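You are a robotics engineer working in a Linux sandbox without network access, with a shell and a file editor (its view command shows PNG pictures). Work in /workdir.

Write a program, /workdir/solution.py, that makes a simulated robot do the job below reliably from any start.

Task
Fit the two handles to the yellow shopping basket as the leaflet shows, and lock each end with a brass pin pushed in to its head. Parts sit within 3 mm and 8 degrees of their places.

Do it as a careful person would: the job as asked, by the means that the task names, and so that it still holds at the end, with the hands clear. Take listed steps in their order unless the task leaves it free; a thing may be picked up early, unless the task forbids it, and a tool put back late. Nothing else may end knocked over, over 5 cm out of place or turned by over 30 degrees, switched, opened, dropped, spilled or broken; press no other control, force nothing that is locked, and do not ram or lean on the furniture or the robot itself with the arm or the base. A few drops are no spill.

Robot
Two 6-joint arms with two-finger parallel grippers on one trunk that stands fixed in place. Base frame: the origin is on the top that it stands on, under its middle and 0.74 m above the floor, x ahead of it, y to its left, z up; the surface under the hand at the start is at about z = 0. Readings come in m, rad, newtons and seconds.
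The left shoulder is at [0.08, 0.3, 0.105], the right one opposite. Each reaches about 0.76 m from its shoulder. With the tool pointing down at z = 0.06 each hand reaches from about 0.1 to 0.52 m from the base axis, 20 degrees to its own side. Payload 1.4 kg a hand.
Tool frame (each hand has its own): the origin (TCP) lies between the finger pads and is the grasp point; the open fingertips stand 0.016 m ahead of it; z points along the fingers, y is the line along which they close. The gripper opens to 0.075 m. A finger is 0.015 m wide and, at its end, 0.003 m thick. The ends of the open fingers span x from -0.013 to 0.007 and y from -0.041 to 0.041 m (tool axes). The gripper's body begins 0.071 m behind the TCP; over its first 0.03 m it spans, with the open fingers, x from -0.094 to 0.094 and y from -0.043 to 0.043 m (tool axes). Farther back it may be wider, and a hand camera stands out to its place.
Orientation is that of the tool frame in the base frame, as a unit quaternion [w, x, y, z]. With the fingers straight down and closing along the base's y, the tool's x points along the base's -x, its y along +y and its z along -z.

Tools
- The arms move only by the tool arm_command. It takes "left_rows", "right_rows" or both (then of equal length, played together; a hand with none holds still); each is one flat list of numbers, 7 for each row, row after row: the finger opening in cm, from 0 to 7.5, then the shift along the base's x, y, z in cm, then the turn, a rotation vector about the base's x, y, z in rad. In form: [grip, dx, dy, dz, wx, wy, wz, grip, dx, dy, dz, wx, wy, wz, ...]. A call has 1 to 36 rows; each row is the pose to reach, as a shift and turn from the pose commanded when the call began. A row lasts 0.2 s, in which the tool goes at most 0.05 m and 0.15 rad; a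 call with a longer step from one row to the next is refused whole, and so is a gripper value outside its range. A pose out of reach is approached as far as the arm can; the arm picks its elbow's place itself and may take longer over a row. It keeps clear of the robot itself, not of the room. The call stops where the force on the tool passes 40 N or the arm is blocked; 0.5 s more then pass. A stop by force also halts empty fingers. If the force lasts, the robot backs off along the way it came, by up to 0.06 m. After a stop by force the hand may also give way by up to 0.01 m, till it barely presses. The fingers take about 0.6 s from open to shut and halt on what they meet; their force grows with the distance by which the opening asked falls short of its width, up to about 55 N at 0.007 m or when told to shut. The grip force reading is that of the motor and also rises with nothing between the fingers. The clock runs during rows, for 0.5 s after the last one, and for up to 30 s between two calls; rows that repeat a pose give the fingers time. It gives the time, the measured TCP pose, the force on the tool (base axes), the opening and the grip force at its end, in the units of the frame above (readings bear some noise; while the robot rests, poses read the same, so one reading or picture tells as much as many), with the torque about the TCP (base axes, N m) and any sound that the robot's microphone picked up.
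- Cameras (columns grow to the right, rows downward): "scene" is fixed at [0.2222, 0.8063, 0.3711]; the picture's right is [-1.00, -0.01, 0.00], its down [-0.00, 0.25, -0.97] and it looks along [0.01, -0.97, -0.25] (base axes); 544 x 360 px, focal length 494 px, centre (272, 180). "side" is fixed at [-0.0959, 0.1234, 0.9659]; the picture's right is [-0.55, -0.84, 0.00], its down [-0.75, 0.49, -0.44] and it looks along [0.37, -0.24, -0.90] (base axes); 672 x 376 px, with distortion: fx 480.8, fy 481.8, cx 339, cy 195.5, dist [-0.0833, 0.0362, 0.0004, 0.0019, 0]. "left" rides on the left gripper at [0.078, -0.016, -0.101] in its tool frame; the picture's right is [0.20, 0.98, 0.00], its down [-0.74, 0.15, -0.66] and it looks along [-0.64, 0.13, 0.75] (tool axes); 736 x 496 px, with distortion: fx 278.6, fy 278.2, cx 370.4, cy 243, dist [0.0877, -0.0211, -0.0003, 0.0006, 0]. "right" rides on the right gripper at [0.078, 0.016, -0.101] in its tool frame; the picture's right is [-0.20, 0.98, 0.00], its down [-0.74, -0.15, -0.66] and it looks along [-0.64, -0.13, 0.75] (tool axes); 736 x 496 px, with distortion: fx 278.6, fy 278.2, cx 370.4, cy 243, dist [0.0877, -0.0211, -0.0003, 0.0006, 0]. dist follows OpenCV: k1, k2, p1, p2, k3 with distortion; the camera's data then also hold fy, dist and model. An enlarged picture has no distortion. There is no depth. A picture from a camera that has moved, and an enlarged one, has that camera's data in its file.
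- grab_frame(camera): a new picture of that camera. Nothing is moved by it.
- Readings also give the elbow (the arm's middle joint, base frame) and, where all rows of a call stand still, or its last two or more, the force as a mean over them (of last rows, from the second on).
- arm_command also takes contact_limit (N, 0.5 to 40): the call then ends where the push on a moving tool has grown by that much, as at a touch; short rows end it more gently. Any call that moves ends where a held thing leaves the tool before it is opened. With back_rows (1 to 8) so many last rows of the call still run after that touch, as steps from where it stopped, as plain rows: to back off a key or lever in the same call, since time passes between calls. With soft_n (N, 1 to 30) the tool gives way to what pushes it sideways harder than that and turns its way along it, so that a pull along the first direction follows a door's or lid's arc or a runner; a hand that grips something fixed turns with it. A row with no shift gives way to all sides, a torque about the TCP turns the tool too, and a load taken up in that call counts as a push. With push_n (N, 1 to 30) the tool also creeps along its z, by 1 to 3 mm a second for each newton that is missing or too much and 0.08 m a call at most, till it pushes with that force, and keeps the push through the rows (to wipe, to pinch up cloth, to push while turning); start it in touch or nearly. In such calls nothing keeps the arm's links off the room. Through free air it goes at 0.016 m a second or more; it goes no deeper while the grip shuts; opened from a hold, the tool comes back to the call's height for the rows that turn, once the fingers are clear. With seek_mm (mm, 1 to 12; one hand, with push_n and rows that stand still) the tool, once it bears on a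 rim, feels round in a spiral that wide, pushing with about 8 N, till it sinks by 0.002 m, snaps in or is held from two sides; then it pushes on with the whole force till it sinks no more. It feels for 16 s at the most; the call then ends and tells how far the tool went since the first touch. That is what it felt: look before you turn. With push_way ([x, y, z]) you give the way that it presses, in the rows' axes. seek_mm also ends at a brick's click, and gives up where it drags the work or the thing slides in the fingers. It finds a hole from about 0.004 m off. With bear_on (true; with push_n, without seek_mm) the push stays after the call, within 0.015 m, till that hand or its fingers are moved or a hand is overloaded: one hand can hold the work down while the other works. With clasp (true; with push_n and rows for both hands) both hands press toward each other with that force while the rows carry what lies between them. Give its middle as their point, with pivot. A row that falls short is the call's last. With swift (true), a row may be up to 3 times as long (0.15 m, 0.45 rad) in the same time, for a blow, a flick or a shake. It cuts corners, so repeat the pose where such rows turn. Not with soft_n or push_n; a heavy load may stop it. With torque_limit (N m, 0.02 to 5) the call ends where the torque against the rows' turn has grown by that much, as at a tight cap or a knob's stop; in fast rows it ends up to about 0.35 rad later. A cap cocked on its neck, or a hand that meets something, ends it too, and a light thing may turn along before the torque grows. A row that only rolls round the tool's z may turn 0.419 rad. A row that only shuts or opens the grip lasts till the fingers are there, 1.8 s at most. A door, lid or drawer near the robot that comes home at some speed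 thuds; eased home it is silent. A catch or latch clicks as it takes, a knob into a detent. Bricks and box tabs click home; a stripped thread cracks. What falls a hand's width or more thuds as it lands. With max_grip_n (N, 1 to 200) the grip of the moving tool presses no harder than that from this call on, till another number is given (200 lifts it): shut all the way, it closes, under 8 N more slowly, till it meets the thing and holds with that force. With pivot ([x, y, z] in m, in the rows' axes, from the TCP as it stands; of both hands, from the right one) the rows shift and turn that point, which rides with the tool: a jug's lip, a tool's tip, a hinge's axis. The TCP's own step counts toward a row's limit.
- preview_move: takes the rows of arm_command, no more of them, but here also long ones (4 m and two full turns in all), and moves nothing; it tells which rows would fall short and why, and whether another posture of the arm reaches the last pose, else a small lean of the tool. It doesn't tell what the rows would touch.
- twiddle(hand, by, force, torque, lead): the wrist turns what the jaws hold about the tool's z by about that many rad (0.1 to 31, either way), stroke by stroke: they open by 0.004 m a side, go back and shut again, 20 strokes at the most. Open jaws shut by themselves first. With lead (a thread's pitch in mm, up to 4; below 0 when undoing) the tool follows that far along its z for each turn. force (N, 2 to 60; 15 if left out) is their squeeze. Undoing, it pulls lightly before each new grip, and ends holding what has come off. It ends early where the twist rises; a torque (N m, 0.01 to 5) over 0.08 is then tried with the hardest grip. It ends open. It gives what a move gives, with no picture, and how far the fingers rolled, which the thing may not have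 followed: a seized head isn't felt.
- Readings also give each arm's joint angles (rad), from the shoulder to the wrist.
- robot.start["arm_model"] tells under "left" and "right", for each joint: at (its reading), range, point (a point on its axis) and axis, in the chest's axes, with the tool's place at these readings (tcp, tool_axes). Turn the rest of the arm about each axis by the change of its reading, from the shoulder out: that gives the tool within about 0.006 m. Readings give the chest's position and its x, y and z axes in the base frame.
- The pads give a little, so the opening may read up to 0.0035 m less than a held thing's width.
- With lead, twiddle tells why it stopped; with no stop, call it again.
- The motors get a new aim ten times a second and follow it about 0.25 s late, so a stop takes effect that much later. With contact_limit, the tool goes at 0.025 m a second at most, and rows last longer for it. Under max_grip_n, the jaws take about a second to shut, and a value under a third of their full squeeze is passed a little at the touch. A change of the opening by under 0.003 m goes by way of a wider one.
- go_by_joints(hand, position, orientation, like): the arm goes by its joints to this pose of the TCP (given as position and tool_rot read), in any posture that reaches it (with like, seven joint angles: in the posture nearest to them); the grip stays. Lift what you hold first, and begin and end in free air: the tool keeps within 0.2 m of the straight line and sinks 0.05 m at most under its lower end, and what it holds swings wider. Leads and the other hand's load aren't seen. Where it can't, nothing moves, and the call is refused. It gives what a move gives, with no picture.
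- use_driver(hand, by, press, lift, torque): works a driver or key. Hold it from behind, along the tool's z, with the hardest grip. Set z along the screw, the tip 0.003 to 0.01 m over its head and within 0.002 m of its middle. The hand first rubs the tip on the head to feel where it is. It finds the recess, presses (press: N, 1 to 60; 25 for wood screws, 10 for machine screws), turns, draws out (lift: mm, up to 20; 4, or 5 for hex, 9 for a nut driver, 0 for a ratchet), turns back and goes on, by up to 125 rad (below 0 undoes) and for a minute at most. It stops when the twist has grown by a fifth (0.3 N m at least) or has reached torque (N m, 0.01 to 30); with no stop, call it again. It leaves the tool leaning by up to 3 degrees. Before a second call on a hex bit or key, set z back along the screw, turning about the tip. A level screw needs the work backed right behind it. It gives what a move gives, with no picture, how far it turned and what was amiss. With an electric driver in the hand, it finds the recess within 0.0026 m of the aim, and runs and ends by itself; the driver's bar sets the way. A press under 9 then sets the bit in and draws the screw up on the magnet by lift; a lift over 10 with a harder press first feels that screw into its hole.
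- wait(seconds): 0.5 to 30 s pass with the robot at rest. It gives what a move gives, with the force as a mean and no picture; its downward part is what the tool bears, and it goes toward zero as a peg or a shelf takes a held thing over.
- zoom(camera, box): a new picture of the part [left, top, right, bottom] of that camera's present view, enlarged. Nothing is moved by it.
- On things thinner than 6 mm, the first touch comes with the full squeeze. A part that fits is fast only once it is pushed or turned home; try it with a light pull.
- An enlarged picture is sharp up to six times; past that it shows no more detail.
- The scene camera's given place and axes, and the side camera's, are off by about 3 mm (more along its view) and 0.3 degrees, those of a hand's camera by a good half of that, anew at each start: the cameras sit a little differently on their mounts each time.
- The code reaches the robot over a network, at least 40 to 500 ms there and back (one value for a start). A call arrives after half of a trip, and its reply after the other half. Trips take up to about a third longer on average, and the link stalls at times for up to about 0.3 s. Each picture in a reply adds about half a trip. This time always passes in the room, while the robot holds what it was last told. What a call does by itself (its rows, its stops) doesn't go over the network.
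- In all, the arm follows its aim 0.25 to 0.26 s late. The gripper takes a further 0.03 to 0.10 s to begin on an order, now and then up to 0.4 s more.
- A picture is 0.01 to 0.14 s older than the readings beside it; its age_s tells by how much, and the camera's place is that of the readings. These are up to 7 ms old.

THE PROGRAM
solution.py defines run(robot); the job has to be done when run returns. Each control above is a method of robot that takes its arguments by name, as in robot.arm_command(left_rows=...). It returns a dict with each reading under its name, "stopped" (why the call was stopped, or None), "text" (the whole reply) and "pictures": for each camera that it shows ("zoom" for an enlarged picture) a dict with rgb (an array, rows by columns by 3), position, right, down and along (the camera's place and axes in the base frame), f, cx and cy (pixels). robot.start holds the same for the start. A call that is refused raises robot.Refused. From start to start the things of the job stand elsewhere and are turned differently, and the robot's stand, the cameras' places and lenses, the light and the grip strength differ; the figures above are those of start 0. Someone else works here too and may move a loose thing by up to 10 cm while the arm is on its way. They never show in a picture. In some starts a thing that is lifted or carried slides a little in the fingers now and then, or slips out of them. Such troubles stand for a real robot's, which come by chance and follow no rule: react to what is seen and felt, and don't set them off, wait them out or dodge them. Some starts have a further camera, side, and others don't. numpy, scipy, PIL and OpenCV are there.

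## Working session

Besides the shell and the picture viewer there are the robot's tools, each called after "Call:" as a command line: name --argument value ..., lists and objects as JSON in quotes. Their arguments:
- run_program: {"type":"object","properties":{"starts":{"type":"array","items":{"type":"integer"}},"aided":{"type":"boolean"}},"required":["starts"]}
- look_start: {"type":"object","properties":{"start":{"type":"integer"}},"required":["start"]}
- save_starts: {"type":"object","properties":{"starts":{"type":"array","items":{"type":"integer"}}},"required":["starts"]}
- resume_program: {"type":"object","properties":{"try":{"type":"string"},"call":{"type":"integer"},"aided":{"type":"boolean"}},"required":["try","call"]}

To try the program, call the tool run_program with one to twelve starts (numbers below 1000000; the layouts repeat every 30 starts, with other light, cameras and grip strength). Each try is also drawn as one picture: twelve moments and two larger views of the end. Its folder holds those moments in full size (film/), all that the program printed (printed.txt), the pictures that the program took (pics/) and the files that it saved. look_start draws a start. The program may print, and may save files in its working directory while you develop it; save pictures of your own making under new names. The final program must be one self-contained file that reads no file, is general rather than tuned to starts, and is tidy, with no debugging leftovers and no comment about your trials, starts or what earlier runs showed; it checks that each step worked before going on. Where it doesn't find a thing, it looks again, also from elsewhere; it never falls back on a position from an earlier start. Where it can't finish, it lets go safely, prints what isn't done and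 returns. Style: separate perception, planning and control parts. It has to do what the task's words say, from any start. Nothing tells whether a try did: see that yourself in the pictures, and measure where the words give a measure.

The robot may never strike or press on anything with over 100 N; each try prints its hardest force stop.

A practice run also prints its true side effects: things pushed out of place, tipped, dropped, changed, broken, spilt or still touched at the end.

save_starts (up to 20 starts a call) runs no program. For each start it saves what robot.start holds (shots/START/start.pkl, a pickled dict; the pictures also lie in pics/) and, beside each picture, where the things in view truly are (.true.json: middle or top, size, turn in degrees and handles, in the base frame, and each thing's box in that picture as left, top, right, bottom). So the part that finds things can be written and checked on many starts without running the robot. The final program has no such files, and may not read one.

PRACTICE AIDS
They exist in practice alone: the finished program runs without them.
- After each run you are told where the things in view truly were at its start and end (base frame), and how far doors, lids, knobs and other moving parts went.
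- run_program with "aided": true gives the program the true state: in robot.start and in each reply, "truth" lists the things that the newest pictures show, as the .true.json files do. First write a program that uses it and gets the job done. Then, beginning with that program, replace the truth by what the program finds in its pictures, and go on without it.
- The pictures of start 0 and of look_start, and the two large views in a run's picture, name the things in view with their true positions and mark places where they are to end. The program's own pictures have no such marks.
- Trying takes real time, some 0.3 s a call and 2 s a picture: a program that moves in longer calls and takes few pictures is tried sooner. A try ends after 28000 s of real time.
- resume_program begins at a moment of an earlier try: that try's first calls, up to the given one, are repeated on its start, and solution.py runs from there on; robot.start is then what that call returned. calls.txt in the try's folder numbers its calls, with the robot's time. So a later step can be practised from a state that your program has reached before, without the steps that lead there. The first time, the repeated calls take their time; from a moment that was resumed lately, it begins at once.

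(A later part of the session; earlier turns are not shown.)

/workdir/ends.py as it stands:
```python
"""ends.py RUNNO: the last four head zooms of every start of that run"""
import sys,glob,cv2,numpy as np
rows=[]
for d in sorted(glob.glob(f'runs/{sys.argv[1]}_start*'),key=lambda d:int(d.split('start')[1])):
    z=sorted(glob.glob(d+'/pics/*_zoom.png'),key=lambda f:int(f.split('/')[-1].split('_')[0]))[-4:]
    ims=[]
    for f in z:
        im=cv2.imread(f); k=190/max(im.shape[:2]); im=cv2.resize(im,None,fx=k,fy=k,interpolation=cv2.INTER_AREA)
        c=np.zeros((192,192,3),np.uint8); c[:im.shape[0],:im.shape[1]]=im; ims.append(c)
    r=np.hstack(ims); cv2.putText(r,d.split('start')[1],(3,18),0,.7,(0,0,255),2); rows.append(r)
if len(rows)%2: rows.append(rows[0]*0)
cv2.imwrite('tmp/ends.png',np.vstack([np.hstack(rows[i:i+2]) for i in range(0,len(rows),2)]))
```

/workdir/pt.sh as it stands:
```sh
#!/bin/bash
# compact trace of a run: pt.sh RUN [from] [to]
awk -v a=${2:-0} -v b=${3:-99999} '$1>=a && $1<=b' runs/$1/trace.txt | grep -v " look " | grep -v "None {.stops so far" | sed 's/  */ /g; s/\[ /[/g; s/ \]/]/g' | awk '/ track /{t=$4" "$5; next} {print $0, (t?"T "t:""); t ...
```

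Call:
run_program --starts '[300,301,302,303,304,305,306,307,308,309,314,315]'

```text
start 300: the program ran to its end; ended at 870 s after 644 calls; force stops 0; side effects: none; picture: runs/039_start300/film.png
truly, at the start (base frame, m): shopping basket middle [0.208, -0.104, 0.055], turned -78.0 degrees; basket handle middle [0.216, 0.07, 0.065], turned -69.0 degrees; brass pin middle [0.333, 0.098, 0.006], turned 71.0 degrees; brass pin middle [0.373, -0.026, 0.006], turned -106.0 degrees; basket handle middle [0.309, -0.286, 0.065], turned -83.0 degrees; brass pin middle [0.365, -0.089, 0.006], turned 143.0 degrees; wing nut middle [0.325, 0.32, 0.01], turned -70.0 degrees; wing nut middle [0.325, 0.245, 0.01], turned -20.0 degrees; handle holder middle [0.312, -0.31, 0.012], turned -83.0 degrees; brass spacer middle [0.265, 0.275, 0.011], turned -90.0 degrees; brass spacer middle [0.265, 0.325, 0.011], turned -90.0 degrees; strap guide middle [0.265, 0.22, 0.017], turned -90.0 degrees; roller middle [0.2, 0.305, 0.011], turned -90.0 degrees; roller middle [0.2, 0.235, 0.011], turned -90.0 degrees; cover plate middle [0.376, 0.51, 0.017], turned -90.0 degrees; plate rest middle [0.375, 0.51, 0.007], turned -90.0 degrees
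truly, at the end (base frame, m): shopping basket middle [0.209, -0.104, 0.055], turned -77.0 degrees; basket handle middle [0.191, -0.025, 0.133], turned -77.0 degrees; brass pin middle [0.277, -0.179, 0.089], turned -167.0 degrees; basket handle middle [0.227, -0.182, 0.133], turned -77.0 degrees; brass pin middle [0.18, -0.202, 0.089], turned 14.0 degrees; brass pin middle [0.141, -0.029, 0.089], turned -165.0 degrees; handle holder middle [0.312, -0.31, 0.012], turned -83.0 degrees; brass spacer middle [0.265, 0.325, 0.011], turned -90.0 degrees; wing nut middle [0.325, 0.32, 0.01], turned -70.0 degrees; brass spacer middle [0.265, 0.275, 0.011], turned -90.0 degrees; roller middle [0.2, 0.305, 0.011], turned -90.0 degrees; strap guide middle [0.265, 0.22, 0.017], turned -90.0 degrees; wing nut middle [0.325, 0.245, 0.01], turned -20.0 degrees; roller middle [0.2, 0.235, 0.011], turned -90.0 degrees; straightener base middle [0.26, 0.523, 0.03], turned -90.0 degrees; cover plate middle [0.376, 0.51, 0.017], turned -90.0 degrees
Trouble: the pin does not show between the fingers.
Trouble: the right arm was stopped: stopped in row 14 (right hand): the held thing left the tool; the commanded pose is now the measured one.
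Both handles are fitted and locked.

start 301: the program ran to its end; ended at 610 s after 522 calls; force stops 0; side effects: none; picture: runs/039_start301/film.png
truly, at the start (base frame, m): shopping basket middle [0.372, 0.046, 0.055], turned -92.0 degrees; basket handle middle [0.275, 0.198, 0.065], turned -95.0 degrees; brass pin middle [0.155, 0.083, 0.006], turned 69.0 degrees; brass pin middle [0.167, 0.196, 0.006], turned -95.0 degrees; basket handle middle [0.254, -0.106, 0.065], turned -87.0 degrees; brass pin middle [0.214, 0.029, 0.006], turned 148.0 degrees; brass pin middle [0.369, -0.145, 0.006], turned 77.0 degrees; wing nut middle [0.325, 0.395, 0.01], turned -20.0 degrees; handle holder middle [0.278, 0.223, 0.012], turned -95.0 degrees; strap guide middle [0.265, 0.37, 0.017], turned -90.0 degrees; brass spacer middle [0.265, 0.425, 0.011], turned -90.0 degrees; wing nut middle [0.325, 0.47, 0.01], turned -70.0 degrees; roller middle [0.2, 0.385, 0.011], turned -90.0 degrees; leaflet middle [0.607, 0.173, 0.133], turned -91.0 degrees; handle holder middle [0.255, -0.131, 0.012], turned -87.0 degrees; brass spacer middle [0.265, 0.475, 0.011], turned -90.0 degrees
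truly, at the end (base frame, m): shopping basket middle [0.372, 0.045, 0.055], turned -90.0 degrees; basket handle middle [0.373, 0.126, 0.133], turned -90.0 degrees; brass pin middle [0.423, 0.133, 0.089], turned -1.0 degrees; brass pin middle [0.323, 0.134, 0.089], turned 178.0 degrees; basket handle middle [0.372, -0.035, 0.133], turned -90.0 degrees; brass pin middle [0.322, -0.043, 0.089], turned -174.0 degrees; brass pin middle [0.422, -0.043, 0.089], turned 0.0 degrees; strap guide middle [0.265, 0.37, 0.017], turned -90.0 degrees; roller middle [0.2, 0.385, 0.011], turned -90.0 degrees; brass spacer middle [0.265, 0.425, 0.011], turned -90.0 degrees; wing nut middle [0.325, 0.395, 0.01], turned -20.0 degrees; handle holder middle [0.277, 0.223, 0.012], turned -95.0 degrees; roller middle [0.2, 0.455, 0.011], turned -90.0 degrees; brass spacer middle [0.265, 0.475, 0.011], turned -90.0 degrees; wing nut middle [0.325, 0.47, 0.01], turned -70.0 degrees; handle holder middle [0.255, -0.132, 0.012], turned -87.0 degrees
Trouble: the left arm was stopped: stopped in row 7 (left hand): the held thing left the tool; the commanded pose is now the measured one.
Both handles are fitted and locked.

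start 302: the program ran to its end; ended at 468 s after 393 calls; force stops 0; side effects: none; picture: runs/039_start302/film.png
truly, at the start (base frame, m): shopping basket middle [0.329, 0.065, 0.055], turned -104.0 degrees; basket handle middle [0.257, 0.22, 0.065], turned -85.0 degrees; brass pin middle [0.417, 0.309, 0.006], turned -153.0 degrees; brass pin middle [0.368, 0.259, 0.006], turned 44.0 degrees; basket handle middle [0.257, -0.085, 0.065], turned -90.0 degrees; brass pin middle [0.087, -0.093, 0.006], turned 95.0 degrees; brass pin middle [0.362, -0.157, 0.006], turned -74.0 degrees; handle holder middle [0.255, 0.245, 0.012], turned -85.0 degrees; leaflet middle [0.574, 0.107, 0.133], turned -91.0 degrees; wing nut middle [0.325, 0.395, 0.01], turned -20.0 degrees; strap guide middle [0.265, 0.37, 0.017], turned -90.0 degrees; handle holder middle [0.257, -0.11, 0.012], turned -90.0 degrees; brass spacer middle [0.265, 0.425, 0.011], turned -90.0 degrees; roller middle [0.2, 0.385, 0.011], turned -90.0 degrees; wing nut middle [0.325, 0.47, 0.01], turned -70.0 degrees; brass spacer middle [0.265, 0.475, 0.011], turned -90.0 degrees
truly, at the end (base frame, m): shopping basket middle [0.328, 0.065, 0.055], turned -103.0 degrees; basket handle middle [0.346, 0.144, 0.133], turned -103.0 degrees; brass pin middle [0.299, 0.164, 0.089], turned 168.0 degrees; brass pin middle [0.26, -0.01, 0.089], turned -15.0 degrees; basket handle middle [0.31, -0.013, 0.133], turned -103.0 degrees; brass pin middle [0.396, 0.14, 0.089], turned 169.0 degrees; brass pin middle [0.357, -0.032, 0.089], turned -12.0 degrees; strap guide middle [0.265, 0.37, 0.017], turned -90.0 degrees; wing nut middle [0.325, 0.395, 0.01], turned -20.0 degrees; handle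 holder middle [0.255, 0.245, 0.012], turned -85.0 degrees; brass spacer middle [0.265, 0.425, 0.011], turned -90.0 degrees; roller middle [0.2, 0.385, 0.011], turned -90.0 degrees; brass spacer middle [0.265, 0.475, 0.011], turned -90.0 degrees; roller middle [0.2, 0.455, 0.011], turned -90.0 degrees; wing nut middle [0.325, 0.47, 0.01], turned -70.0 degrees; handle holder middle [0.257, -0.109, 0.012], turned -90.0 degrees
Both handles are fitted and locked.

start 303: the program ran to its end; ended at 719 s after 642 calls; force stops 0; side effects: none; picture: runs/039_start303/film.png
truly, at the start (base frame, m): shopping basket middle [0.294, 0.01, 0.055], turned -91.0 degrees; basket handle middle [0.223, 0.222, 0.065], turned -93.0 degrees; brass pin middle [0.162, -0.002, 0.006], turned -169.0 degrees; brass pin middle [0.315, 0.166, 0.006], turned 172.0 degrees; basket handle middle [0.325, -0.198, 0.065], turned -103.0 degrees; brass pin middle [0.065, -0.164, 0.006], turned 54.0 degrees; brass pin middle [0.318, -0.125, 0.006], turned -160.0 degrees; wing nut middle [0.325, 0.345, 0.01], turned -20.0 degrees; handle holder middle [0.32, -0.223, 0.012], turned -103.0 degrees; strap guide middle [0.265, 0.32, 0.017], turned -90.0 degrees; wing nut middle [0.325, 0.42, 0.01], turned -70.0 degrees; brass spacer middle [0.265, 0.375, 0.011], turned -90.0 degrees; handle holder middle [0.225, 0.247, 0.012], turned -93.0 degrees; brass spacer middle [0.265, 0.425, 0.011], turned -90.0 degrees; roller middle [0.2, 0.405, 0.011], turned -90.0 degrees; leaflet middle [0.566, 0.03, 0.133], turned -104.0 degrees
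truly, at the end (base frame, m): shopping basket middle [0.29, 0.019, 0.055], turned -95.0 degrees; basket handle middle [0.297, 0.1, 0.133], turned -95.0 degrees; brass pin middle [0.347, 0.104, 0.089], turned 177.0 degrees; brass pin middle [0.247, 0.112, 0.089], turned 175.0 degrees; basket handle middle [0.283, -0.061, 0.133], turned -95.0 degrees; brass pin middle [0.332, -0.073, 0.089], turned -5.0 degrees; brass pin middle [0.233, -0.065, 0.089], turned -7.0 degrees; strap guide middle [0.265, 0.32, 0.017], turned -90.0 degrees; brass spacer middle [0.265, 0.375, 0.011], turned -90.0 degrees; wing nut middle [0.325, 0.345, 0.01], turned -20.0 degrees; roller middle [0.2, 0.335, 0.011], turned -90.0 degrees; brass spacer middle [0.265, 0.425, 0.011], turned -90.0 degrees; handle holder middle [0.225, 0.247, 0.012], turned -93.0 degrees; wing nut middle [0.325, 0.42, 0.01], turned -70.0 degrees; roller middle [0.2, 0.405, 0.011], turned -90.0 degrees; handle holder middle [0.32, -0.223, 0.012], turned -103.0 degrees
Trouble: a pin is no longer where it was.
Both handles are fitted and locked.

start 304: the program ran to its end; ended at 701 s after 585 calls; force stops 0; side effects: none; picture: runs/039_start304/film.png
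truly, at the start (base frame, m): shopping basket middle [0.29, 0.06, 0.055], turned -90.0 degrees; basket handle middle [0.232, 0.252, 0.065], turned -105.0 degrees; brass pin middle [0.179, 0.183, 0.006], turned 66.0 degrees; brass pin middle [0.356, 0.186, 0.006], turned -8.0 degrees; basket handle middle [0.191, -0.13, 0.065], turned -96.0 degrees; brass pin middle [0.1, 0.061, 0.006], turned 173.0 degrees; brass pin middle [0.328, -0.09, 0.006], turned 86.0 degrees; wing nut middle [0.325, 0.395, 0.01], turned -20.0 degrees; strap guide middle [0.265, 0.37, 0.017], turned -90.0 degrees; handle holder middle [0.238, 0.276, 0.012], turned -105.0 degrees; brass spacer middle [0.265, 0.425, 0.011], turned -90.0 degrees; wing nut middle [0.325, 0.47, 0.01], turned -70.0 degrees; roller middle [0.2, 0.385, 0.011], turned -90.0 degrees; brass spacer middle [0.265, 0.475, 0.011], turned -90.0 degrees; leaflet middle [0.517, 0.057, 0.133], turned -91.0 degrees; roller middle [0.2, 0.455, 0.011], turned -90.0 degrees
truly, at the end (base frame, m): shopping basket middle [0.283, 0.075, 0.055], turned -87.0 degrees; basket handle middle [0.279, 0.155, 0.133], turned -87.0 degrees; brass pin middle [0.328, 0.165, 0.089], turned -177.0 degrees; basket handle middle [0.286, -0.006, 0.133], turned -87.0 degrees; brass pin middle [0.336, -0.011, 0.089], turned 4.0 degrees; brass pin middle [0.237, -0.016, 0.089], turned 1.0 degrees; strap guide middle [0.265, 0.37, 0.017], turned -90.0 degrees; handle holder middle [0.238, 0.276, 0.012], turned -105.0 degrees; wing nut middle [0.325, 0.395, 0.01], turned -20.0 degrees; brass spacer middle [0.265, 0.425, 0.011], turned -90.0 degrees; roller middle [0.2, 0.385, 0.011], turned -90.0 degrees; brass spacer middle [0.265, 0.475, 0.011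], turned -90.0 degrees; roller middle [0.2, 0.455, 0.011], turned -90.0 degrees; wing nut middle [0.325, 0.47, 0.01], turned -70.0 degrees; handle holder middle [0.188, -0.155, 0.012], turned -96.0 degrees; leaflet middle [0.517, 0.057, 0.133], turned -91.0 degrees
Both handles are fitted and locked.

start 305: the program ran to its end; ended at 519 s after 441 calls; force stops 0; side effects: none; picture: runs/039_start305/film.png
truly, at the start (base frame, m): shopping basket middle [0.28, 0.047, 0.055], turned -91.0 degrees; basket handle middle [0.389, 0.271, 0.065], turned -65.0 degrees; brass pin middle [0.165, 0.214, 0.006], turned -149.0 degrees; brass pin middle [0.284, 0.174, 0.006], turned -81.0 degrees; basket handle middle [0.253, -0.091, 0.065], turned -86.0 degrees; brass pin middle [0.11, -0.143, 0.006], turned 73.0 degrees; brass pin middle [0.404, -0.136, 0.006], turned 37.0 degrees; handle holder middle [0.378, 0.294, 0.012], turned -65.0 degrees; wing nut middle [0.325, 0.395, 0.01], turned -20.0 degrees; strap guide middle [0.265, 0.37, 0.017], turned -90.0 degrees; brass spacer middle [0.265, 0.425, 0.011], turned -90.0 degrees; wing nut middle [0.325, 0.47, 0.01], turned -70.0 degrees; roller middle [0.2, 0.385, 0.011], turned -90.0 degrees; brass spacer middle [0.265, 0.475, 0.011], turned -90.0 degrees; handle holder middle [0.254, -0.116, 0.012], turned -86.0 degrees; roller middle [0.2, 0.455, 0.011], turned -90.0 degrees
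truly, at the end (base frame, m): shopping basket middle [0.283, 0.041, 0.055], turned -93.0 degrees; basket handle middle [0.288, 0.121, 0.133], turned -93.0 degrees; brass pin middle [0.238, 0.133, 0.089], turned 180.0 degrees; brass pin middle [0.338, 0.126, 0.089], turned 178.0 degrees; basket handle middle [0.278, -0.04, 0.133], turned -93.0 degrees; brass pin middle [0.229, -0.045, 0.089], turned -4.0 degrees; brass pin middle [0.328, -0.051, 0.089], turned -5.0 degrees; strap guide middle [0.265, 0.37, 0.017], turned -90.0 degrees; wing nut middle [0.325, 0.395, 0.01], turned -20.0 degrees; handle holder middle [0.378, 0.295, 0.012], turned -65.0 degrees; brass spacer middle [0.265, 0.425, 0.011], turned -90.0 degrees; roller middle [0.2, 0.385, 0.011], turned -90.0 degrees; brass spacer middle [0.265, 0.475, 0.011], turned -90.0 degrees; wing nut middle [0.325, 0.47, 0.01], turned -70.0 degrees; roller middle [0.2, 0.455, 0.011], turned -90.0 degrees; handle holder middle [0.254, -0.117, 0.012], turned -86.0 degrees
Both handles are fitted and locked.

start 306: the program ran to its end; ended at 865 s after 587 calls; force stops 0; side effects: none; picture: runs/039_start306/film.png
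truly, at the start (base frame, m): shopping basket middle [0.29, 0.01, 0.055], turned -90.0 degrees; basket handle middle [0.268, 0.2, 0.065], turned -102.0 degrees; brass pin middle [0.197, 0.119, 0.006], turned -87.0 degrees; brass pin middle [0.389, 0.116, 0.006], turned 97.0 degrees; basket handle middle [0.235, -0.171, 0.065], turned -106.0 degrees; brass pin middle [0.095, 0.016, 0.006], turned 46.0 degrees; brass pin middle [0.354, -0.111, 0.006], turned -80.0 degrees; wing nut middle [0.325, 0.345, 0.01], turned -20.0 degrees; strap guide middle [0.265, 0.32, 0.017], turned -90.0 degrees; handle holder middle [0.273, 0.224, 0.012], turned -102.0 degrees; wing nut middle [0.325, 0.42, 0.01], turned -70.0 degrees; brass spacer middle [0.265, 0.375, 0.011], turned -90.0 degrees; brass spacer middle [0.265, 0.425, 0.011], turned -90.0 degrees; handle holder middle [0.228, -0.195, 0.012], turned -106.0 degrees; roller middle [0.2, 0.335, 0.011], turned -90.0 degrees; roller middle [0.2, 0.405, 0.011], turned -90.0 degrees
truly, at the end (base frame, m): shopping basket middle [0.284, 0.011, 0.055], turned -89.0 degrees; basket handle middle [0.283, 0.092, 0.133], turned -89.0 degrees; brass pin middle [0.333, 0.1, 0.089], turned -174.0 degrees; brass pin middle [0.233, 0.099, 0.089], turned -177.0 degrees; basket handle middle [0.284, -0.07, 0.133], turned -89.0 degrees; brass pin middle [0.234, -0.078, 0.089], turned -3.0 degrees; brass pin middle [0.334, -0.077, 0.089], turned 1.0 degrees; strap guide middle [0.265, 0.32, 0.017], turned -90.0 degrees; brass spacer middle [0.265, 0.375, 0.011], turned -90.0 degrees; wing nut middle [0.325, 0.345, 0.01], turned -20.0 degrees; roller middle [0.2, 0.335, 0.011], turned -90.0 degrees; brass spacer middle [0.265, 0.425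, 0.011], turned -90.0 degrees; handle holder middle [0.273, 0.224, 0.012], turned -102.0 degrees; roller middle [0.2, 0.405, 0.011], turned -90.0 degrees; handle holder middle [0.228, -0.196, 0.012], turned -106.0 degrees; straightener base middle [0.26, 0.622, 0.03], turned -90.0 degrees
Trouble: a pin is no longer where it was.
Trouble: the left arm was stopped: stopped in row 12 (left hand): the held thing left the tool; the commanded pose is now the measured one.
Both handles are fitted and locked.

start 307: the program ran to its end; ended at 554 s after 492 calls; force stops 0; side effects: none; picture: runs/039_start307/film.png
truly, at the start (base frame, m): shopping basket middle [0.332, -0.052, 0.055], turned 84.0 degrees; basket handle middle [0.216, 0.095, 0.065], turned -87.0 degrees; brass pin middle [0.043, 0.146, 0.006], turned -19.0 degrees; brass pin middle [0.384, 0.179, 0.006], turned -118.0 degrees; basket handle middle [0.26, -0.215, 0.065], turned -90.0 degrees; brass pin middle [0.247, -0.364, 0.006], turned 139.0 degrees; brass pin middle [0.484, -0.251, 0.006], turned 55.0 degrees; wing nut middle [0.325, 0.295, 0.01], turned -20.0 degrees; wing nut middle [0.325, 0.37, 0.01], turned -70.0 degrees; strap guide middle [0.265, 0.27, 0.017], turned -90.0 degrees; brass spacer middle [0.265, 0.325, 0.011], turned -90.0 degrees; brass spacer middle [0.265, 0.375, 0.011], turned -90.0 degrees; handle holder middle [0.26, -0.24, 0.012], turned -90.0 degrees; roller middle [0.2, 0.285, 0.011], turned -90.0 degrees; roller middle [0.2, 0.355, 0.011], turned -90.0 degrees; handle holder middle [0.215, 0.12, 0.012], turned -87.0 degrees
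truly, at the end (base frame, m): shopping basket middle [0.334, -0.059, 0.055], turned 85.0 degrees; basket handle middle [0.341, 0.022, 0.133], turned -94.0 degrees; brass pin middle [0.391, 0.025, 0.089], turned 172.0 degrees; brass pin middle [0.291, 0.033, 0.089], turned -2.0 degrees; basket handle middle [0.328, -0.139, 0.133], turned -95.0 degrees; brass pin middle [0.377, -0.151, 0.089], turned -5.0 degrees; strap guide middle [0.265, 0.27, 0.017], turned -90.0 degrees; brass spacer middle [0.265, 0.325, 0.011], turned -90.0 degrees; brass spacer middle [0.265, 0.375, 0.011], turned -90.0 degrees; wing nut middle [0.325, 0.295, 0.01], turned -20.0 degrees; wing nut middle [0.325, 0.37, 0.01], turned -70.0 degrees; handle holder middle [0.26, -0.24, 0.012], turned -90.0 degrees; roller middle [0.2, 0.355, 0.011], turned -90.0 degrees; roller middle [0.2, 0.285, 0.011], turned -90.0 degrees; handle holder middle [0.215, 0.121, 0.012], turned -88.0 degrees; cover plate middle [0.376, 0.56, 0.017], turned -90.0 degrees
Trouble: a pin is no longer where it was.
Both handles are fitted and locked.

start 308: the program ran to its end; ended at 768 s after 587 calls; force stops 0; side effects: none; picture: runs/039_start308/film.png
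truly, at the start (base frame, m): shopping basket middle [0.267, 0.088, 0.055], turned -92.0 degrees; basket handle middle [0.226, 0.291, 0.065], turned -85.0 degrees; brass pin middle [0.149, 0.216, 0.006], turned -119.0 degrees; brass pin middle [0.26, 0.224, 0.006], turned -3.0 degrees; basket handle middle [0.14, -0.067, 0.065], turned -82.0 degrees; brass pin middle [0.293, -0.244, 0.006], turned 25.0 degrees; brass pin middle [0.407, -0.071, 0.006], turned 12.0 degrees; leaflet middle [0.558, 0.173, 0.133], turned -95.0 degrees; handle holder middle [0.224, 0.316, 0.012], turned -85.0 degrees; wing nut middle [0.275, 0.445, 0.01], turned -20.0 degrees; strap guide middle [0.215, 0.42, 0.017], turned -90.0 degrees; brass spacer middle [0.215, 0.475, 0.011], turned -90.0 degrees; wing nut middle [0.275, 0.52, 0.01], turned -70.0 degrees; roller middle [0.15, 0.435, 0.011], turned -90.0 degrees; brass spacer middle [0.215, 0.525, 0.011], turned -90.0 degrees; roller middle [0.15, 0.505, 0.011], turned -90.0 degrees
truly, at the end (base frame, m): shopping basket middle [0.269, 0.067, 0.055], turned -93.0 degrees; basket handle middle [0.273, 0.147, 0.133], turned -93.0 degrees; brass pin middle [0.224, 0.158, 0.089], turned 177.0 degrees; brass pin middle [0.323, 0.152, 0.089], turned -6.0 degrees; basket handle middle [0.264, -0.014, 0.133], turned -93.0 degrees; brass pin middle [0.313, -0.024, 0.089], turned -1.0 degrees; brass pin middle [0.214, -0.019, 0.089], turned -2.0 degrees; handle holder middle [0.224, 0.316, 0.012], turned -85.0 degrees; strap guide middle [0.215, 0.42, 0.017], turned -90.0 degrees; wing nut middle [0.275, 0.445, 0.01], turned -20.0 degrees; brass spacer middle [0.215, 0.475, 0.011], turned -90.0 degrees; roller middle [0.15, 0.435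, 0.011], turned -90.0 degrees; wing nut middle [0.275, 0.52, 0.01], turned -70.0 degrees; brass spacer middle [0.215, 0.525, 0.011], turned -90.0 degrees; roller middle [0.15, 0.505, 0.011], turned -90.0 degrees; leaflet middle [0.558, 0.173, 0.133], turned -95.0 degrees
Trouble: the left arm was stopped: stopped in row 16 (left hand): the held thing left the tool; the commanded pose is now the measured one.
Both handles are fitted and locked.

start 309: the program ran to its end; ended at 505 s after 413 calls; force stops 0; side effects: none; picture: runs/039_start309/film.png
truly, at the start (base frame, m): shopping basket middle [0.326, -0.049, 0.055], turned 73.0 degrees; basket handle middle [0.3, 0.175, 0.065], turned -91.0 degrees; brass pin middle [0.158, 0.151, 0.006], turned -139.0 degrees; brass pin middle [0.378, 0.108, 0.006], turned -99.0 degrees; basket handle middle [0.368, -0.256, 0.065], turned -114.0 degrees; brass pin middle [0.222, -0.216, 0.006], turned 169.0 degrees; brass pin middle [0.31, -0.189, 0.006], turned -103.0 degrees; handle holder middle [0.358, -0.278, 0.012], turned -114.0 degrees; wing nut middle [0.325, 0.295, 0.01], turned -20.0 degrees; wing nut middle [0.325, 0.37, 0.01], turned -70.0 degrees; strap guide middle [0.265, 0.27, 0.017], turned -90.0 degrees; handle holder middle [0.3, 0.2, 0.012], turned -91.0 degrees; roller middle [0.2, 0.285, 0.011], turned -90.0 degrees; roller middle [0.2, 0.355, 0.011], turned -90.0 degrees; cover plate middle [0.376, 0.56, 0.017], turned -90.0 degrees; plate rest middle [0.375, 0.56, 0.007], turned -90.0 degrees
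truly, at the end (base frame, m): shopping basket middle [0.329, -0.05, 0.055], turned 74.0 degrees; basket handle middle [0.351, 0.028, 0.133], turned -106.0 degrees; brass pin middle [0.305, 0.049, 0.089], turned 167.0 degrees; brass pin middle [0.353, -0.148, 0.089], turned -16.0 degrees; basket handle middle [0.307, -0.128, 0.133], turned -106.0 degrees; brass pin middle [0.401, 0.022, 0.089], turned 165.0 degrees; brass pin middle [0.257, -0.122, 0.089], turned -19.0 degrees; strap guide middle [0.265, 0.27, 0.017], turned -90.0 degrees; brass spacer middle [0.265, 0.325, 0.011], turned -90.0 degrees; brass spacer middle [0.265, 0.375, 0.011], turned -90.0 degrees; wing nut middle [0.325, 0.295, 0.01], turned -20.0 degrees; wing nut middle [0.325, 0.37, 0.01], turned -70.0 degrees; roller middle [0.2, 0.355, 0.011], turned -90.0 degrees; roller middle [0.2, 0.285, 0.011], turned -90.0 degrees; handle holder middle [0.358, -0.278, 0.012], turned -114.0 degrees; handle holder middle [0.3, 0.2, 0.012], turned -91.0 degrees
Both handles are fitted and locked.

start 314: the program ran to its end; ended at 765 s after 498 calls; force stops 0; side effects: none; picture: runs/039_start314/film.png
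truly, at the start (base frame, m): shopping basket middle [0.173, -0.023, 0.055], turned 178.0 degrees; basket handle middle [0.209, 0.164, 0.065], turned -96.0 degrees; brass pin middle [0.329, 0.26, 0.006], turned -38.0 degrees; brass pin middle [0.355, 0.138, 0.006], turned -37.0 degrees; basket handle middle [0.227, -0.205, 0.065], turned -106.0 degrees; brass pin middle [0.366, -0.111, 0.006], turned -17.0 degrees; wing nut middle [0.325, 0.345, 0.01], turned -20.0 degrees; strap guide middle [0.265, 0.32, 0.017], turned -90.0 degrees; wing nut middle [0.325, 0.42, 0.01], turned -70.0 degrees; brass spacer middle [0.265, 0.375, 0.011], turned -90.0 degrees; brass spacer middle [0.265, 0.425, 0.011], turned -90.0 degrees; handle holder middle [0.22, -0.229, 0.012], turned -106.0 degrees; roller middle [0.2, 0.335, 0.011], turned -90.0 degrees; handle holder middle [0.211, 0.189, 0.012], turned -96.0 degrees; roller middle [0.2, 0.405, 0.011], turned -90.0 degrees; leaflet middle [0.529, 0.042, 0.133], turned -84.0 degrees
truly, at the end (base frame, m): shopping basket middle [0.175, -0.016, 0.055], turned 175.0 degrees; basket handle middle [0.094, -0.009, 0.133], turned 175.0 degrees; brass pin middle [0.268, 0.025, 0.089], turned 85.0 degrees; brass pin middle [0.092, 0.042, 0.089], turned -99.0 degrees; basket handle middle [0.255, -0.024, 0.133], turned -5.0 degrees; brass pin middle [0.258, -0.074, 0.089], turned 94.0 degrees; strap guide middle [0.265, 0.32, 0.017], turned -90.0 degrees; brass spacer middle [0.265, 0.375, 0.011], turned -90.0 degrees; wing nut middle [0.325, 0.345, 0.01], turned -20.0 degrees; roller middle [0.2, 0.335, 0.011], turned -90.0 degrees; brass spacer middle [0.265, 0.425, 0.011], turned -90.0 degrees; wing nut middle [0.325, 0.42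, 0.01], turned -70.0 degrees; roller middle [0.2, 0.405, 0.011], turned -90.0 degrees; handle holder middle [0.219, -0.229, 0.012], turned -106.0 degrees; handle holder middle [0.211, 0.189, 0.012], turned -96.0 degrees; cover plate middle [0.376, 0.61, 0.017], turned -90.0 degrees
Both handles are fitted and locked.

start 315: the program ran to its end; ended at 518 s after 483 calls; force stops 0; side effects: none; picture: runs/039_start315/film.png
truly, at the start (base frame, m): shopping basket middle [0.356, -0.139, 0.055], turned -46.0 degrees; basket handle middle [0.239, 0.047, 0.065], turned -91.0 degrees; brass pin middle [0.102, 0.054, 0.006], turned 84.0 degrees; brass pin middle [0.386, 0.048, 0.006], turned 149.0 degrees; basket handle middle [0.241, -0.324, 0.065], turned -97.0 degrees; brass pin middle [0.314, -0.485, 0.006], turned -4.0 degrees; brass pin middle [0.444, -0.386, 0.006], turned 97.0 degrees; wing nut middle [0.325, 0.27, 0.01], turned -70.0 degrees; wing nut middle [0.325, 0.195, 0.01], turned -20.0 degrees; brass spacer middle [0.265, 0.275, 0.011], turned -90.0 degrees; cover plate middle [0.376, 0.46, 0.017], turned -90.0 degrees; plate rest middle [0.375, 0.46, 0.007], turned -90.0 degrees; handle holder middle [0.238, -0.349, 0.012], turned -97.0 degrees; strap guide middle [0.265, 0.17, 0.017], turned -90.0 degrees; straightener base middle [0.26, 0.472, 0.03], turned -90.0 degrees; roller middle [0.2, 0.185, 0.011], turned -90.0 degrees
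truly, at the end (base frame, m): shopping basket middle [0.353, -0.134, 0.055], turned -37.0 degrees; basket handle middle [0.289, -0.086, 0.133], turned -37.0 degrees; brass pin middle [0.454, -0.147, 0.089], turned 49.0 degrees; brass pin middle [0.252, -0.12, 0.089], turned -127.0 degrees; basket handle middle [0.418, -0.182, 0.133], turned -37.0 degrees; brass pin middle [0.313, -0.041, 0.089], turned -128.0 degrees; handle holder middle [0.238, -0.349, 0.012], turned -97.0 degrees; brass spacer middle [0.265, 0.275, 0.011], turned -90.0 degrees; wing nut middle [0.325, 0.27, 0.01], turned -70.0 degrees; straightener base middle [0.26, 0.472, 0.03], turned -90.0 degrees; strap guide middle [0.265, 0.17, 0.017], turned -90.0 degrees; wing nut middle [0.325, 0.195, 0.01], turned -20.0 degrees; cover plate middle [0.376, 0.46, 0.017], turned -90.0 degrees; roller middle [0.2, 0.185, 0.011], turned -90.0 degrees; plate rest middle [0.375, 0.46, 0.007], turned -90.0 degrees; handle holder middle [0.24, 0.072, 0.012], turned -91.0 degrees
Both handles are fitted and locked.
```

```bash
cd /workdir && python ends.py 039; for s in 300 301 306 308; do echo "=== $s"; ls runs/039_start$s; n=$(grep -an "left the tool" runs/039_start$s/calls.txt | head -1 | cut -d: -f1); echo line $n; [ -n "$n" ] && sed -n "$((n-10)),$((n+2))p" runs/039_start$s/calls.txt | cut -c1-220; done
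```

```text
=== 300
calls.txt
film
film.png
pics
printed.txt
solution.py
line
=== 301
calls.txt
film
film.png
pics
printed.txt
solution.py
line
=== 306
calls.txt
film
film.png
pics
printed.txt
solution.py
line
=== 308
calls.txt
film
film.png
pics
printed.txt
solution.py
line
```

View /workdir/tmp/ends.png

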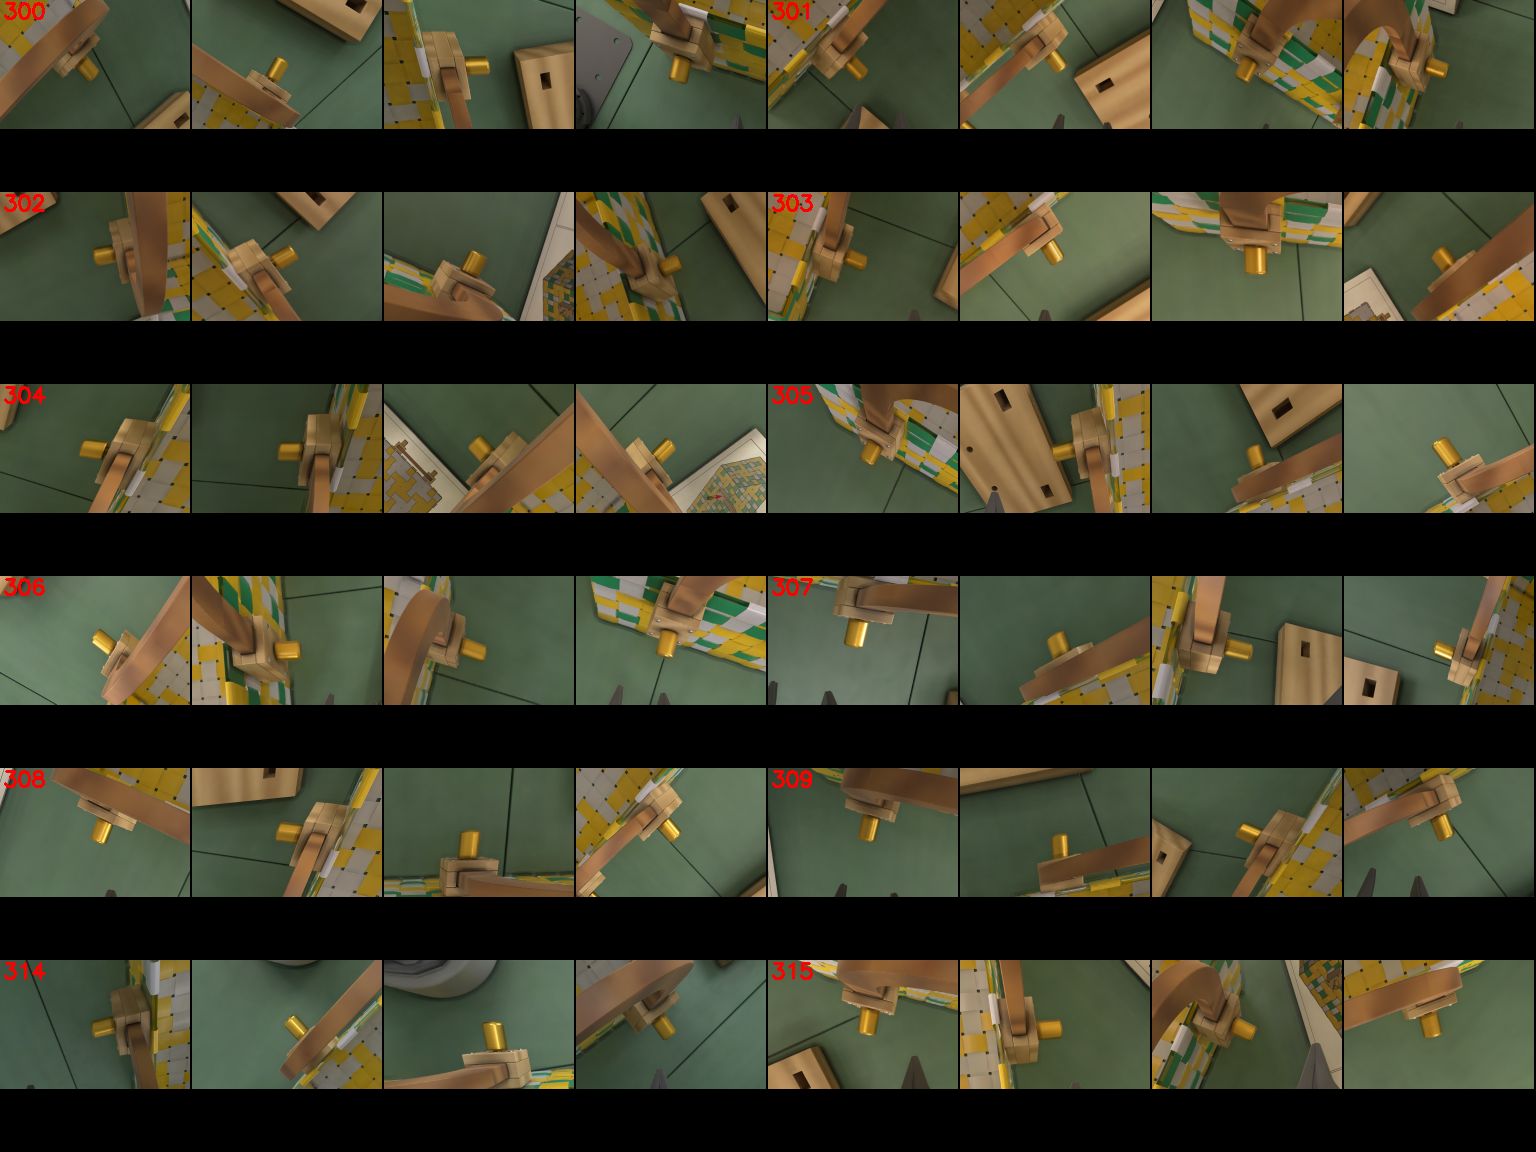

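```bash
cd /workdir && cat > tmp/chk.py <<'E'
import numpy as np
D={300:((.209,-.104,-77),[(.191,-.025),(.227,-.182)],[(.277,-.179),(.18,-.202),(.141,-.029)]),
301:((.372,.045,-90),[(.373,.126),(.372,-.035)],[(.423,.133),(.323,.134),(.322,-.043),(.422,-.043)]),
302:((.328,.065,-103),[(.346,.144),(.31,-.013)],[(.299,.164),(.26,-.01),(.396,.14),(.357,-.032)]),
303:((.29,.019,-95),[(.297,.1),(.283,-.061)],[(.347,.104),(.247,.112),(.332,-.073),(.233,-.065)]),
304:((.283,.075,-87),[(.279,.155),(.286,-.006)],[(.328,.165),(.336,-.011),(.237,-.016)]),
305:((.283,.041,-93),[(.288,.121),(.278,-.04)],[(.238,.133),(.338,.126),(.229,-.045),(.328,-.051)]),
306:((.284,.011,-89),[(.283,.092),(.284,-.07)],[(.333,.1),(.233,.099),(.234,-.078),(.334,-.077)]),
307:((.334,-.059,85),[(.341,.022),(.328,-.139)],[(.391,.025),(.291,.033),(.377,-.151)]),
308:((.269,.067,-93),[(.273,.147),(.264,-.014)],[(.224,.158),(.323,.152),(.313,-.024),(.214,-.019)]),
309:((.329,-.05,74),[(.351,.028),(.307,-.128)],[(.305,.049),(.353,-.148),(.401,.022),(.257,-.122)]),
314:((.175,-.016,175),[(.094,-.009),(.255,-.024)],[(.268,.025),(.092,.042),(.258,-.074)]),
315:((.353,-.134,-37),[(.289,-.086),(.418,-.182)],[(.454,-.147),(.252,-.12),(.313,-.041)])}
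for s,(b,h,p) in D.items():
    a=np.radians(b[2]+90);R=np.array([[np.cos(a),-np.sin(a)],[np.sin(a),np.cos(a)]])
    f=lambda q:[tuple(v) for v in ((np.array(q)-b[:2])@R*1e3).round(1).tolist()]
    print(s,f(h),f(p))
E
python tmp/chk.py; cat ends.py; head -3 runs/039_start300/calls.txt | cut -c1-300; cat w.py; cat callmap.py
```

```text
300 [(0.2, 81.0), (-0.0, -80.0)] [(49.4, -88.4), (-50.3, -89.0), (-49.4, 88.4)]
301 [(1.0, 81.0), (0.0, -80.0)] [(51.0, 88.0), (-49.0, 89.0), (-50.0, -88.0), (50.0, -88.0)]
302 [(-0.2, 81.0), (0.0, -80.0)] [(-50.5, 89.9), (-49.4, -88.4), (49.4, 88.4), (50.1, -88.0)]
303 [(-0.1, 81.3), (-0.0, -80.3)] [(49.4, 89.6), (-50.9, 88.9), (49.9, -88.0), (-49.5, -88.6)]
304 [(0.2, 80.1), (-1.2, -81.0)] [(49.6, 87.5), (48.4, -88.7), (-50.7, -88.5)]
305 [(0.8, 80.2), (-0.8, -81.2)] [(-49.8, 89.5), (50.5, 87.8), (-49.4, -88.7), (49.8, -89.5)]
306 [(0.4, 81.0), (-1.4, -81.0)] [(50.5, 88.1), (-49.5, 88.9), (-51.5, -88.1), (48.5, -88.9)]
307 [(0.1, -81.3), (-1.0, 80.2)] [(-49.5, -88.6), (50.9, -87.9), (-50.9, 87.9)]
308 [(-0.2, 80.1), (-0.8, -81.2)] [(-49.7, 88.5), (49.5, 87.7), (48.7, -88.6), (-50.4, -88.8)]
309 [(0.4, -81.0), (-0.4, 81.0)] [(50.4, -88.5), (-50.1, 87.6), (-49.4, -89.1), (49.4, 89.1)]
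314 [(0.1, -81.3), (1.0, 80.4)] [(-48.9, 89.1), (-50.5, -87.7), (50.5, 87.7)]
315 [(-0.2, 80.0), (0.8, -80.8)] [(50.4, -88.5), (-49.6, 89.1), (50.2, 87.9)]
"""ends.py RUNNO: the last four head zooms of every start of that run"""
import sys,glob,cv2,numpy as np
rows=[]
for d in sorted(glob.glob(f'runs/{sys.argv[1]}_start*'),key=lambda d:int(d.split('start')[1])):
    z=sorted(glob.glob(d+'/pics/*_zoom.png'),key=lambda f:int(f.split('/')[-1].split('_')[0]))[-4:]
    ims=[]
    for f in z:
        im=cv2.imread(f); k=190/max(im.shape[:2]); im=cv2.resize(im,None,fx=k,fy=k,interpolation=cv2.INTER_AREA)
        c=np.zeros((192,192,3),np.uint8); c[:im.shape[0],:im.shape[1]]=im; ims.append(c)
    r=np.hstack(ims); cv2.putText(r,d.split('start')[1],(3,18),0,.7,(0,0,255),2); rows.append(r)
if len(rows)%2: rows.append(rows[0]*0)
cv2.imwrite('tmp/ends.png',np.vstack([np.hstack(rows[i:i+2]) for i in range(0,len(rows),2)]))
1 2.5 s arm_command
2 5.0 s arm_command
3 8.5 s arm_command
"""w.py RUN n,n,n [cols] [scale]: pictures by file number"""
import sys,glob,cv2,numpy as np
ims=[]
for n in sys.argv[2].split(','):
    f=glob.glob(f'runs/{sys.argv[1]}/pics/{int(n):03d}_*.png')[0]; im=cv2.resize(cv2.imread(f),(736,496)); cv2.putText(im,f.split('/')[-1],(5,25),0,.9,(0,0,255),2); ims.append(im)
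c=int(sys.argv[3]) if len(sys.argv)>3 else 3; k=float(sys.argv[4]) if len(sys.argv)>4 else .6
while len(ims)%c: ims.append(ims[0]*0)
cv2.imwrite('tmp/a.png',cv2.resize(np.vstack([np.hstack(ims[i:i+c]) for i in range(0,len(ims),c)]),None,fx=k,fy=k,interpolation=cv2.INTER_AREA))
"""callmap.py RUN picfrom picto: calls with their picture numbers"""
import sys,glob
d='runs/'+sys.argv[1]
pics=sorted((int(f.split('/')[-1].split('_')[0]),f.split('/')[-1]) for f in glob.glob(d+'/pics/*.png')); pics=[p for p in pics if p[0]>0]
it=iter(pics); cur=0
for l in open(d+'/calls.txt'):
    p=''
    if 'grab_frame' in l or 'zoom' in l: cur,p=next(it)
    if int(sys.argv[2])<=cur<=int(sys.argv[3]): print(l.strip(),p)
```

```bash
cd /workdir && cat > tmp/seq.py <<'E'
"""seq.py RUN: all zoom pictures as a contact sheet"""
import sys,glob,cv2,numpy as np
z=sorted(glob.glob(f'runs/{sys.argv[1]}/pics/*_zoom.png'),key=lambda f:int(f.split('/')[-1].split('_')[0]))
a,b=(int(x) for x in sys.argv[2:4]) if len(sys.argv)>3 else (0,10**6)
ims=[]
for f in z:
    n=int(f.split('/')[-1].split('_')[0])
    if not a<=n<=b: continue
    im=cv2.imread(f); c=cv2.resize(im,(156,106),interpolation=cv2.INTER_AREA); cv2.putText(c,str(n),(2,14),0,.5,(0,0,255),2); ims.append(c)
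while len(ims)%10: ims.append(ims[0]*0)
cv2.imwrite(sys.argv[4] if len(sys.argv)>4 else 'tmp/a.png',np.vstack([np.hstack(ims[i:i+10]) for i in range(0,len(ims),10)]))
E
python tmp/seq.py 039_start300 0 9999 tmp/s300.png; python tmp/seq.py 039_start301 0 9999 tmp/s301.png; python tmp/seq.py 039_start306 0 9999 tmp/s306.png; python tmp/seq.py 039_start308 0 9999 tmp/s308.png; cat runs/039_start300/printed.txt; W=170 ./pt.sh 038_start136 171 190; grep -al "left the tool" runs/*/printed.txt | tr '\n' ' '
```

```text
Trouble: the pin does not show between the fingers.
Trouble: the right arm was stopped: stopped in row 14 (right hand): the held thing left the tool; the commanded pose is now the measured one.
Both handles are fitted and locked.
171 handle 0.95 91 [1.1 -0.6 -0.4 -0.3 -0.9 -0.3] 
171 seated 0.0003 [((1, 80, 133), 0), ((0, -81, 133), 0)] 
171 STEP insert_pin -1.0 room 0.0187 [-3.8 0. 10.6 180. -0. 0.] penalty 0.003 0.007 
175 pin 0.98 100 [203. -333.9 5.8 0.1 -0. 164.4] 
178 pin 1.00 104 [202.1 -333.9 5.6 0.1 -0. 164.6] 
184 down rise 0.9 lag 4.7 [0.3 0.3 0.] [-1.9 -0.4 6.3] 
185 gap 0.0096 of 0.0108 
187 [call arm_command stopped in row 11 (right hand): the held thing left the tool; the commanded pose is now the measured one {'stopped in row 11 (right hand)': 'the hel
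187 TROUBLE the right arm was stopped: stopped in row 11 (right hand): the held thing left the tool; the commanded pose is now the measured one 
runs/026_start27/printed.txt runs/029_start51/printed.txt runs/032_start70/printed.txt runs/033_start61/printed.txt runs/034_start76/printed.txt runs/038_start136/printed.txt runs/039_start300/printed.txt runs/039_start301/printed.txt runs/039_start306/printed.txt runs/039_start308/printed.txt 
```

View /workdir/tmp/s300.png

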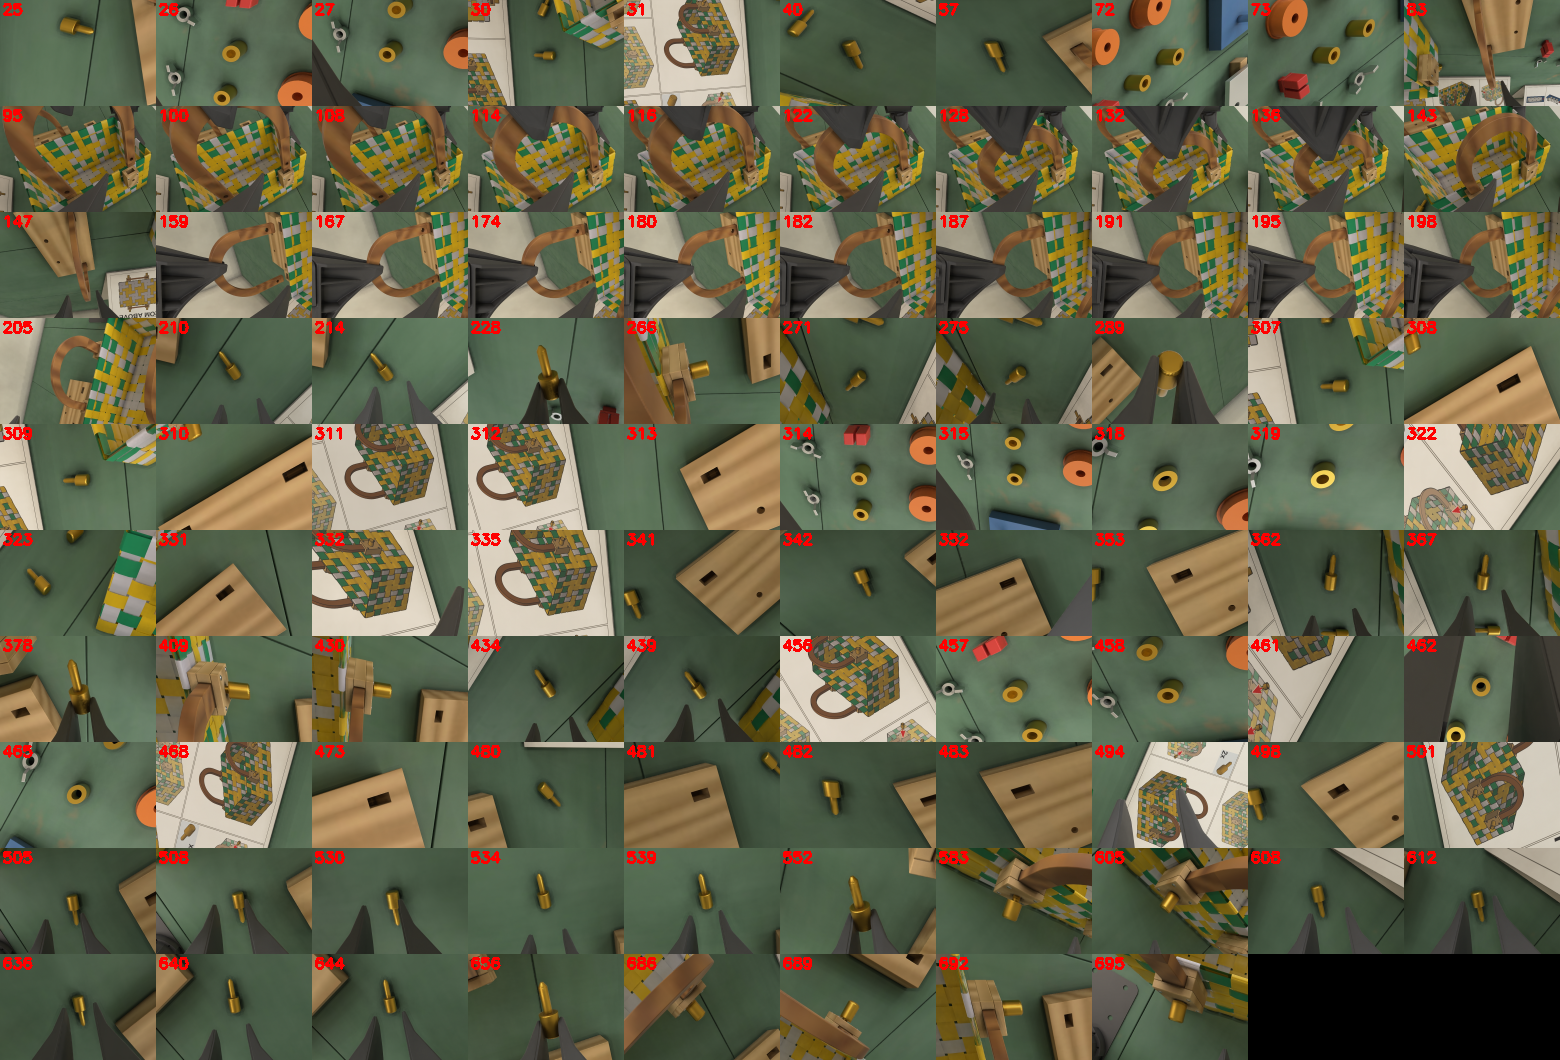

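```bash
cd /workdir && python callmap.py 039_start300 434 456 | head -30; python w.py 039_start300 271,275,289,434,439,480 3 .6; python - <<'E'
import cv2,numpy as np
ims=[cv2.imread(f'/workdir/tmp/s{s}.png') for s in (301,306,308)]
print([i.shape for i in ims])
E
```

```text
390 544.3 s zoom 434_zoom.png
391 546.4 s arm_command 
392 547.4 s arm_command 
393 548.3 s arm_command 
394 548.5 s grab_frame 438_right.png
395 548.8 s zoom 439_zoom.png
396 550.6 s arm_command 
397 551.6 s arm_command 
398 552.5 s arm_command 
399 553.4 s arm_command 
400 554.4 s arm_command 
401 555.3 s arm_command 
402 556.3 s arm_command 
403 557.4 s arm_command 
404 559.7 s arm_command 
405 566.4 s arm_command 
406 569.8 s arm_command 
407 570.9 s arm_command 
408 573.5 s arm_command 
409 576.8 s arm_command 
410 577.0 s grab_frame 455_left.png
411 577.3 s zoom 456_zoom.png
[(848, 1560, 3), (848, 1560, 3), (954, 1560, 3)]
```

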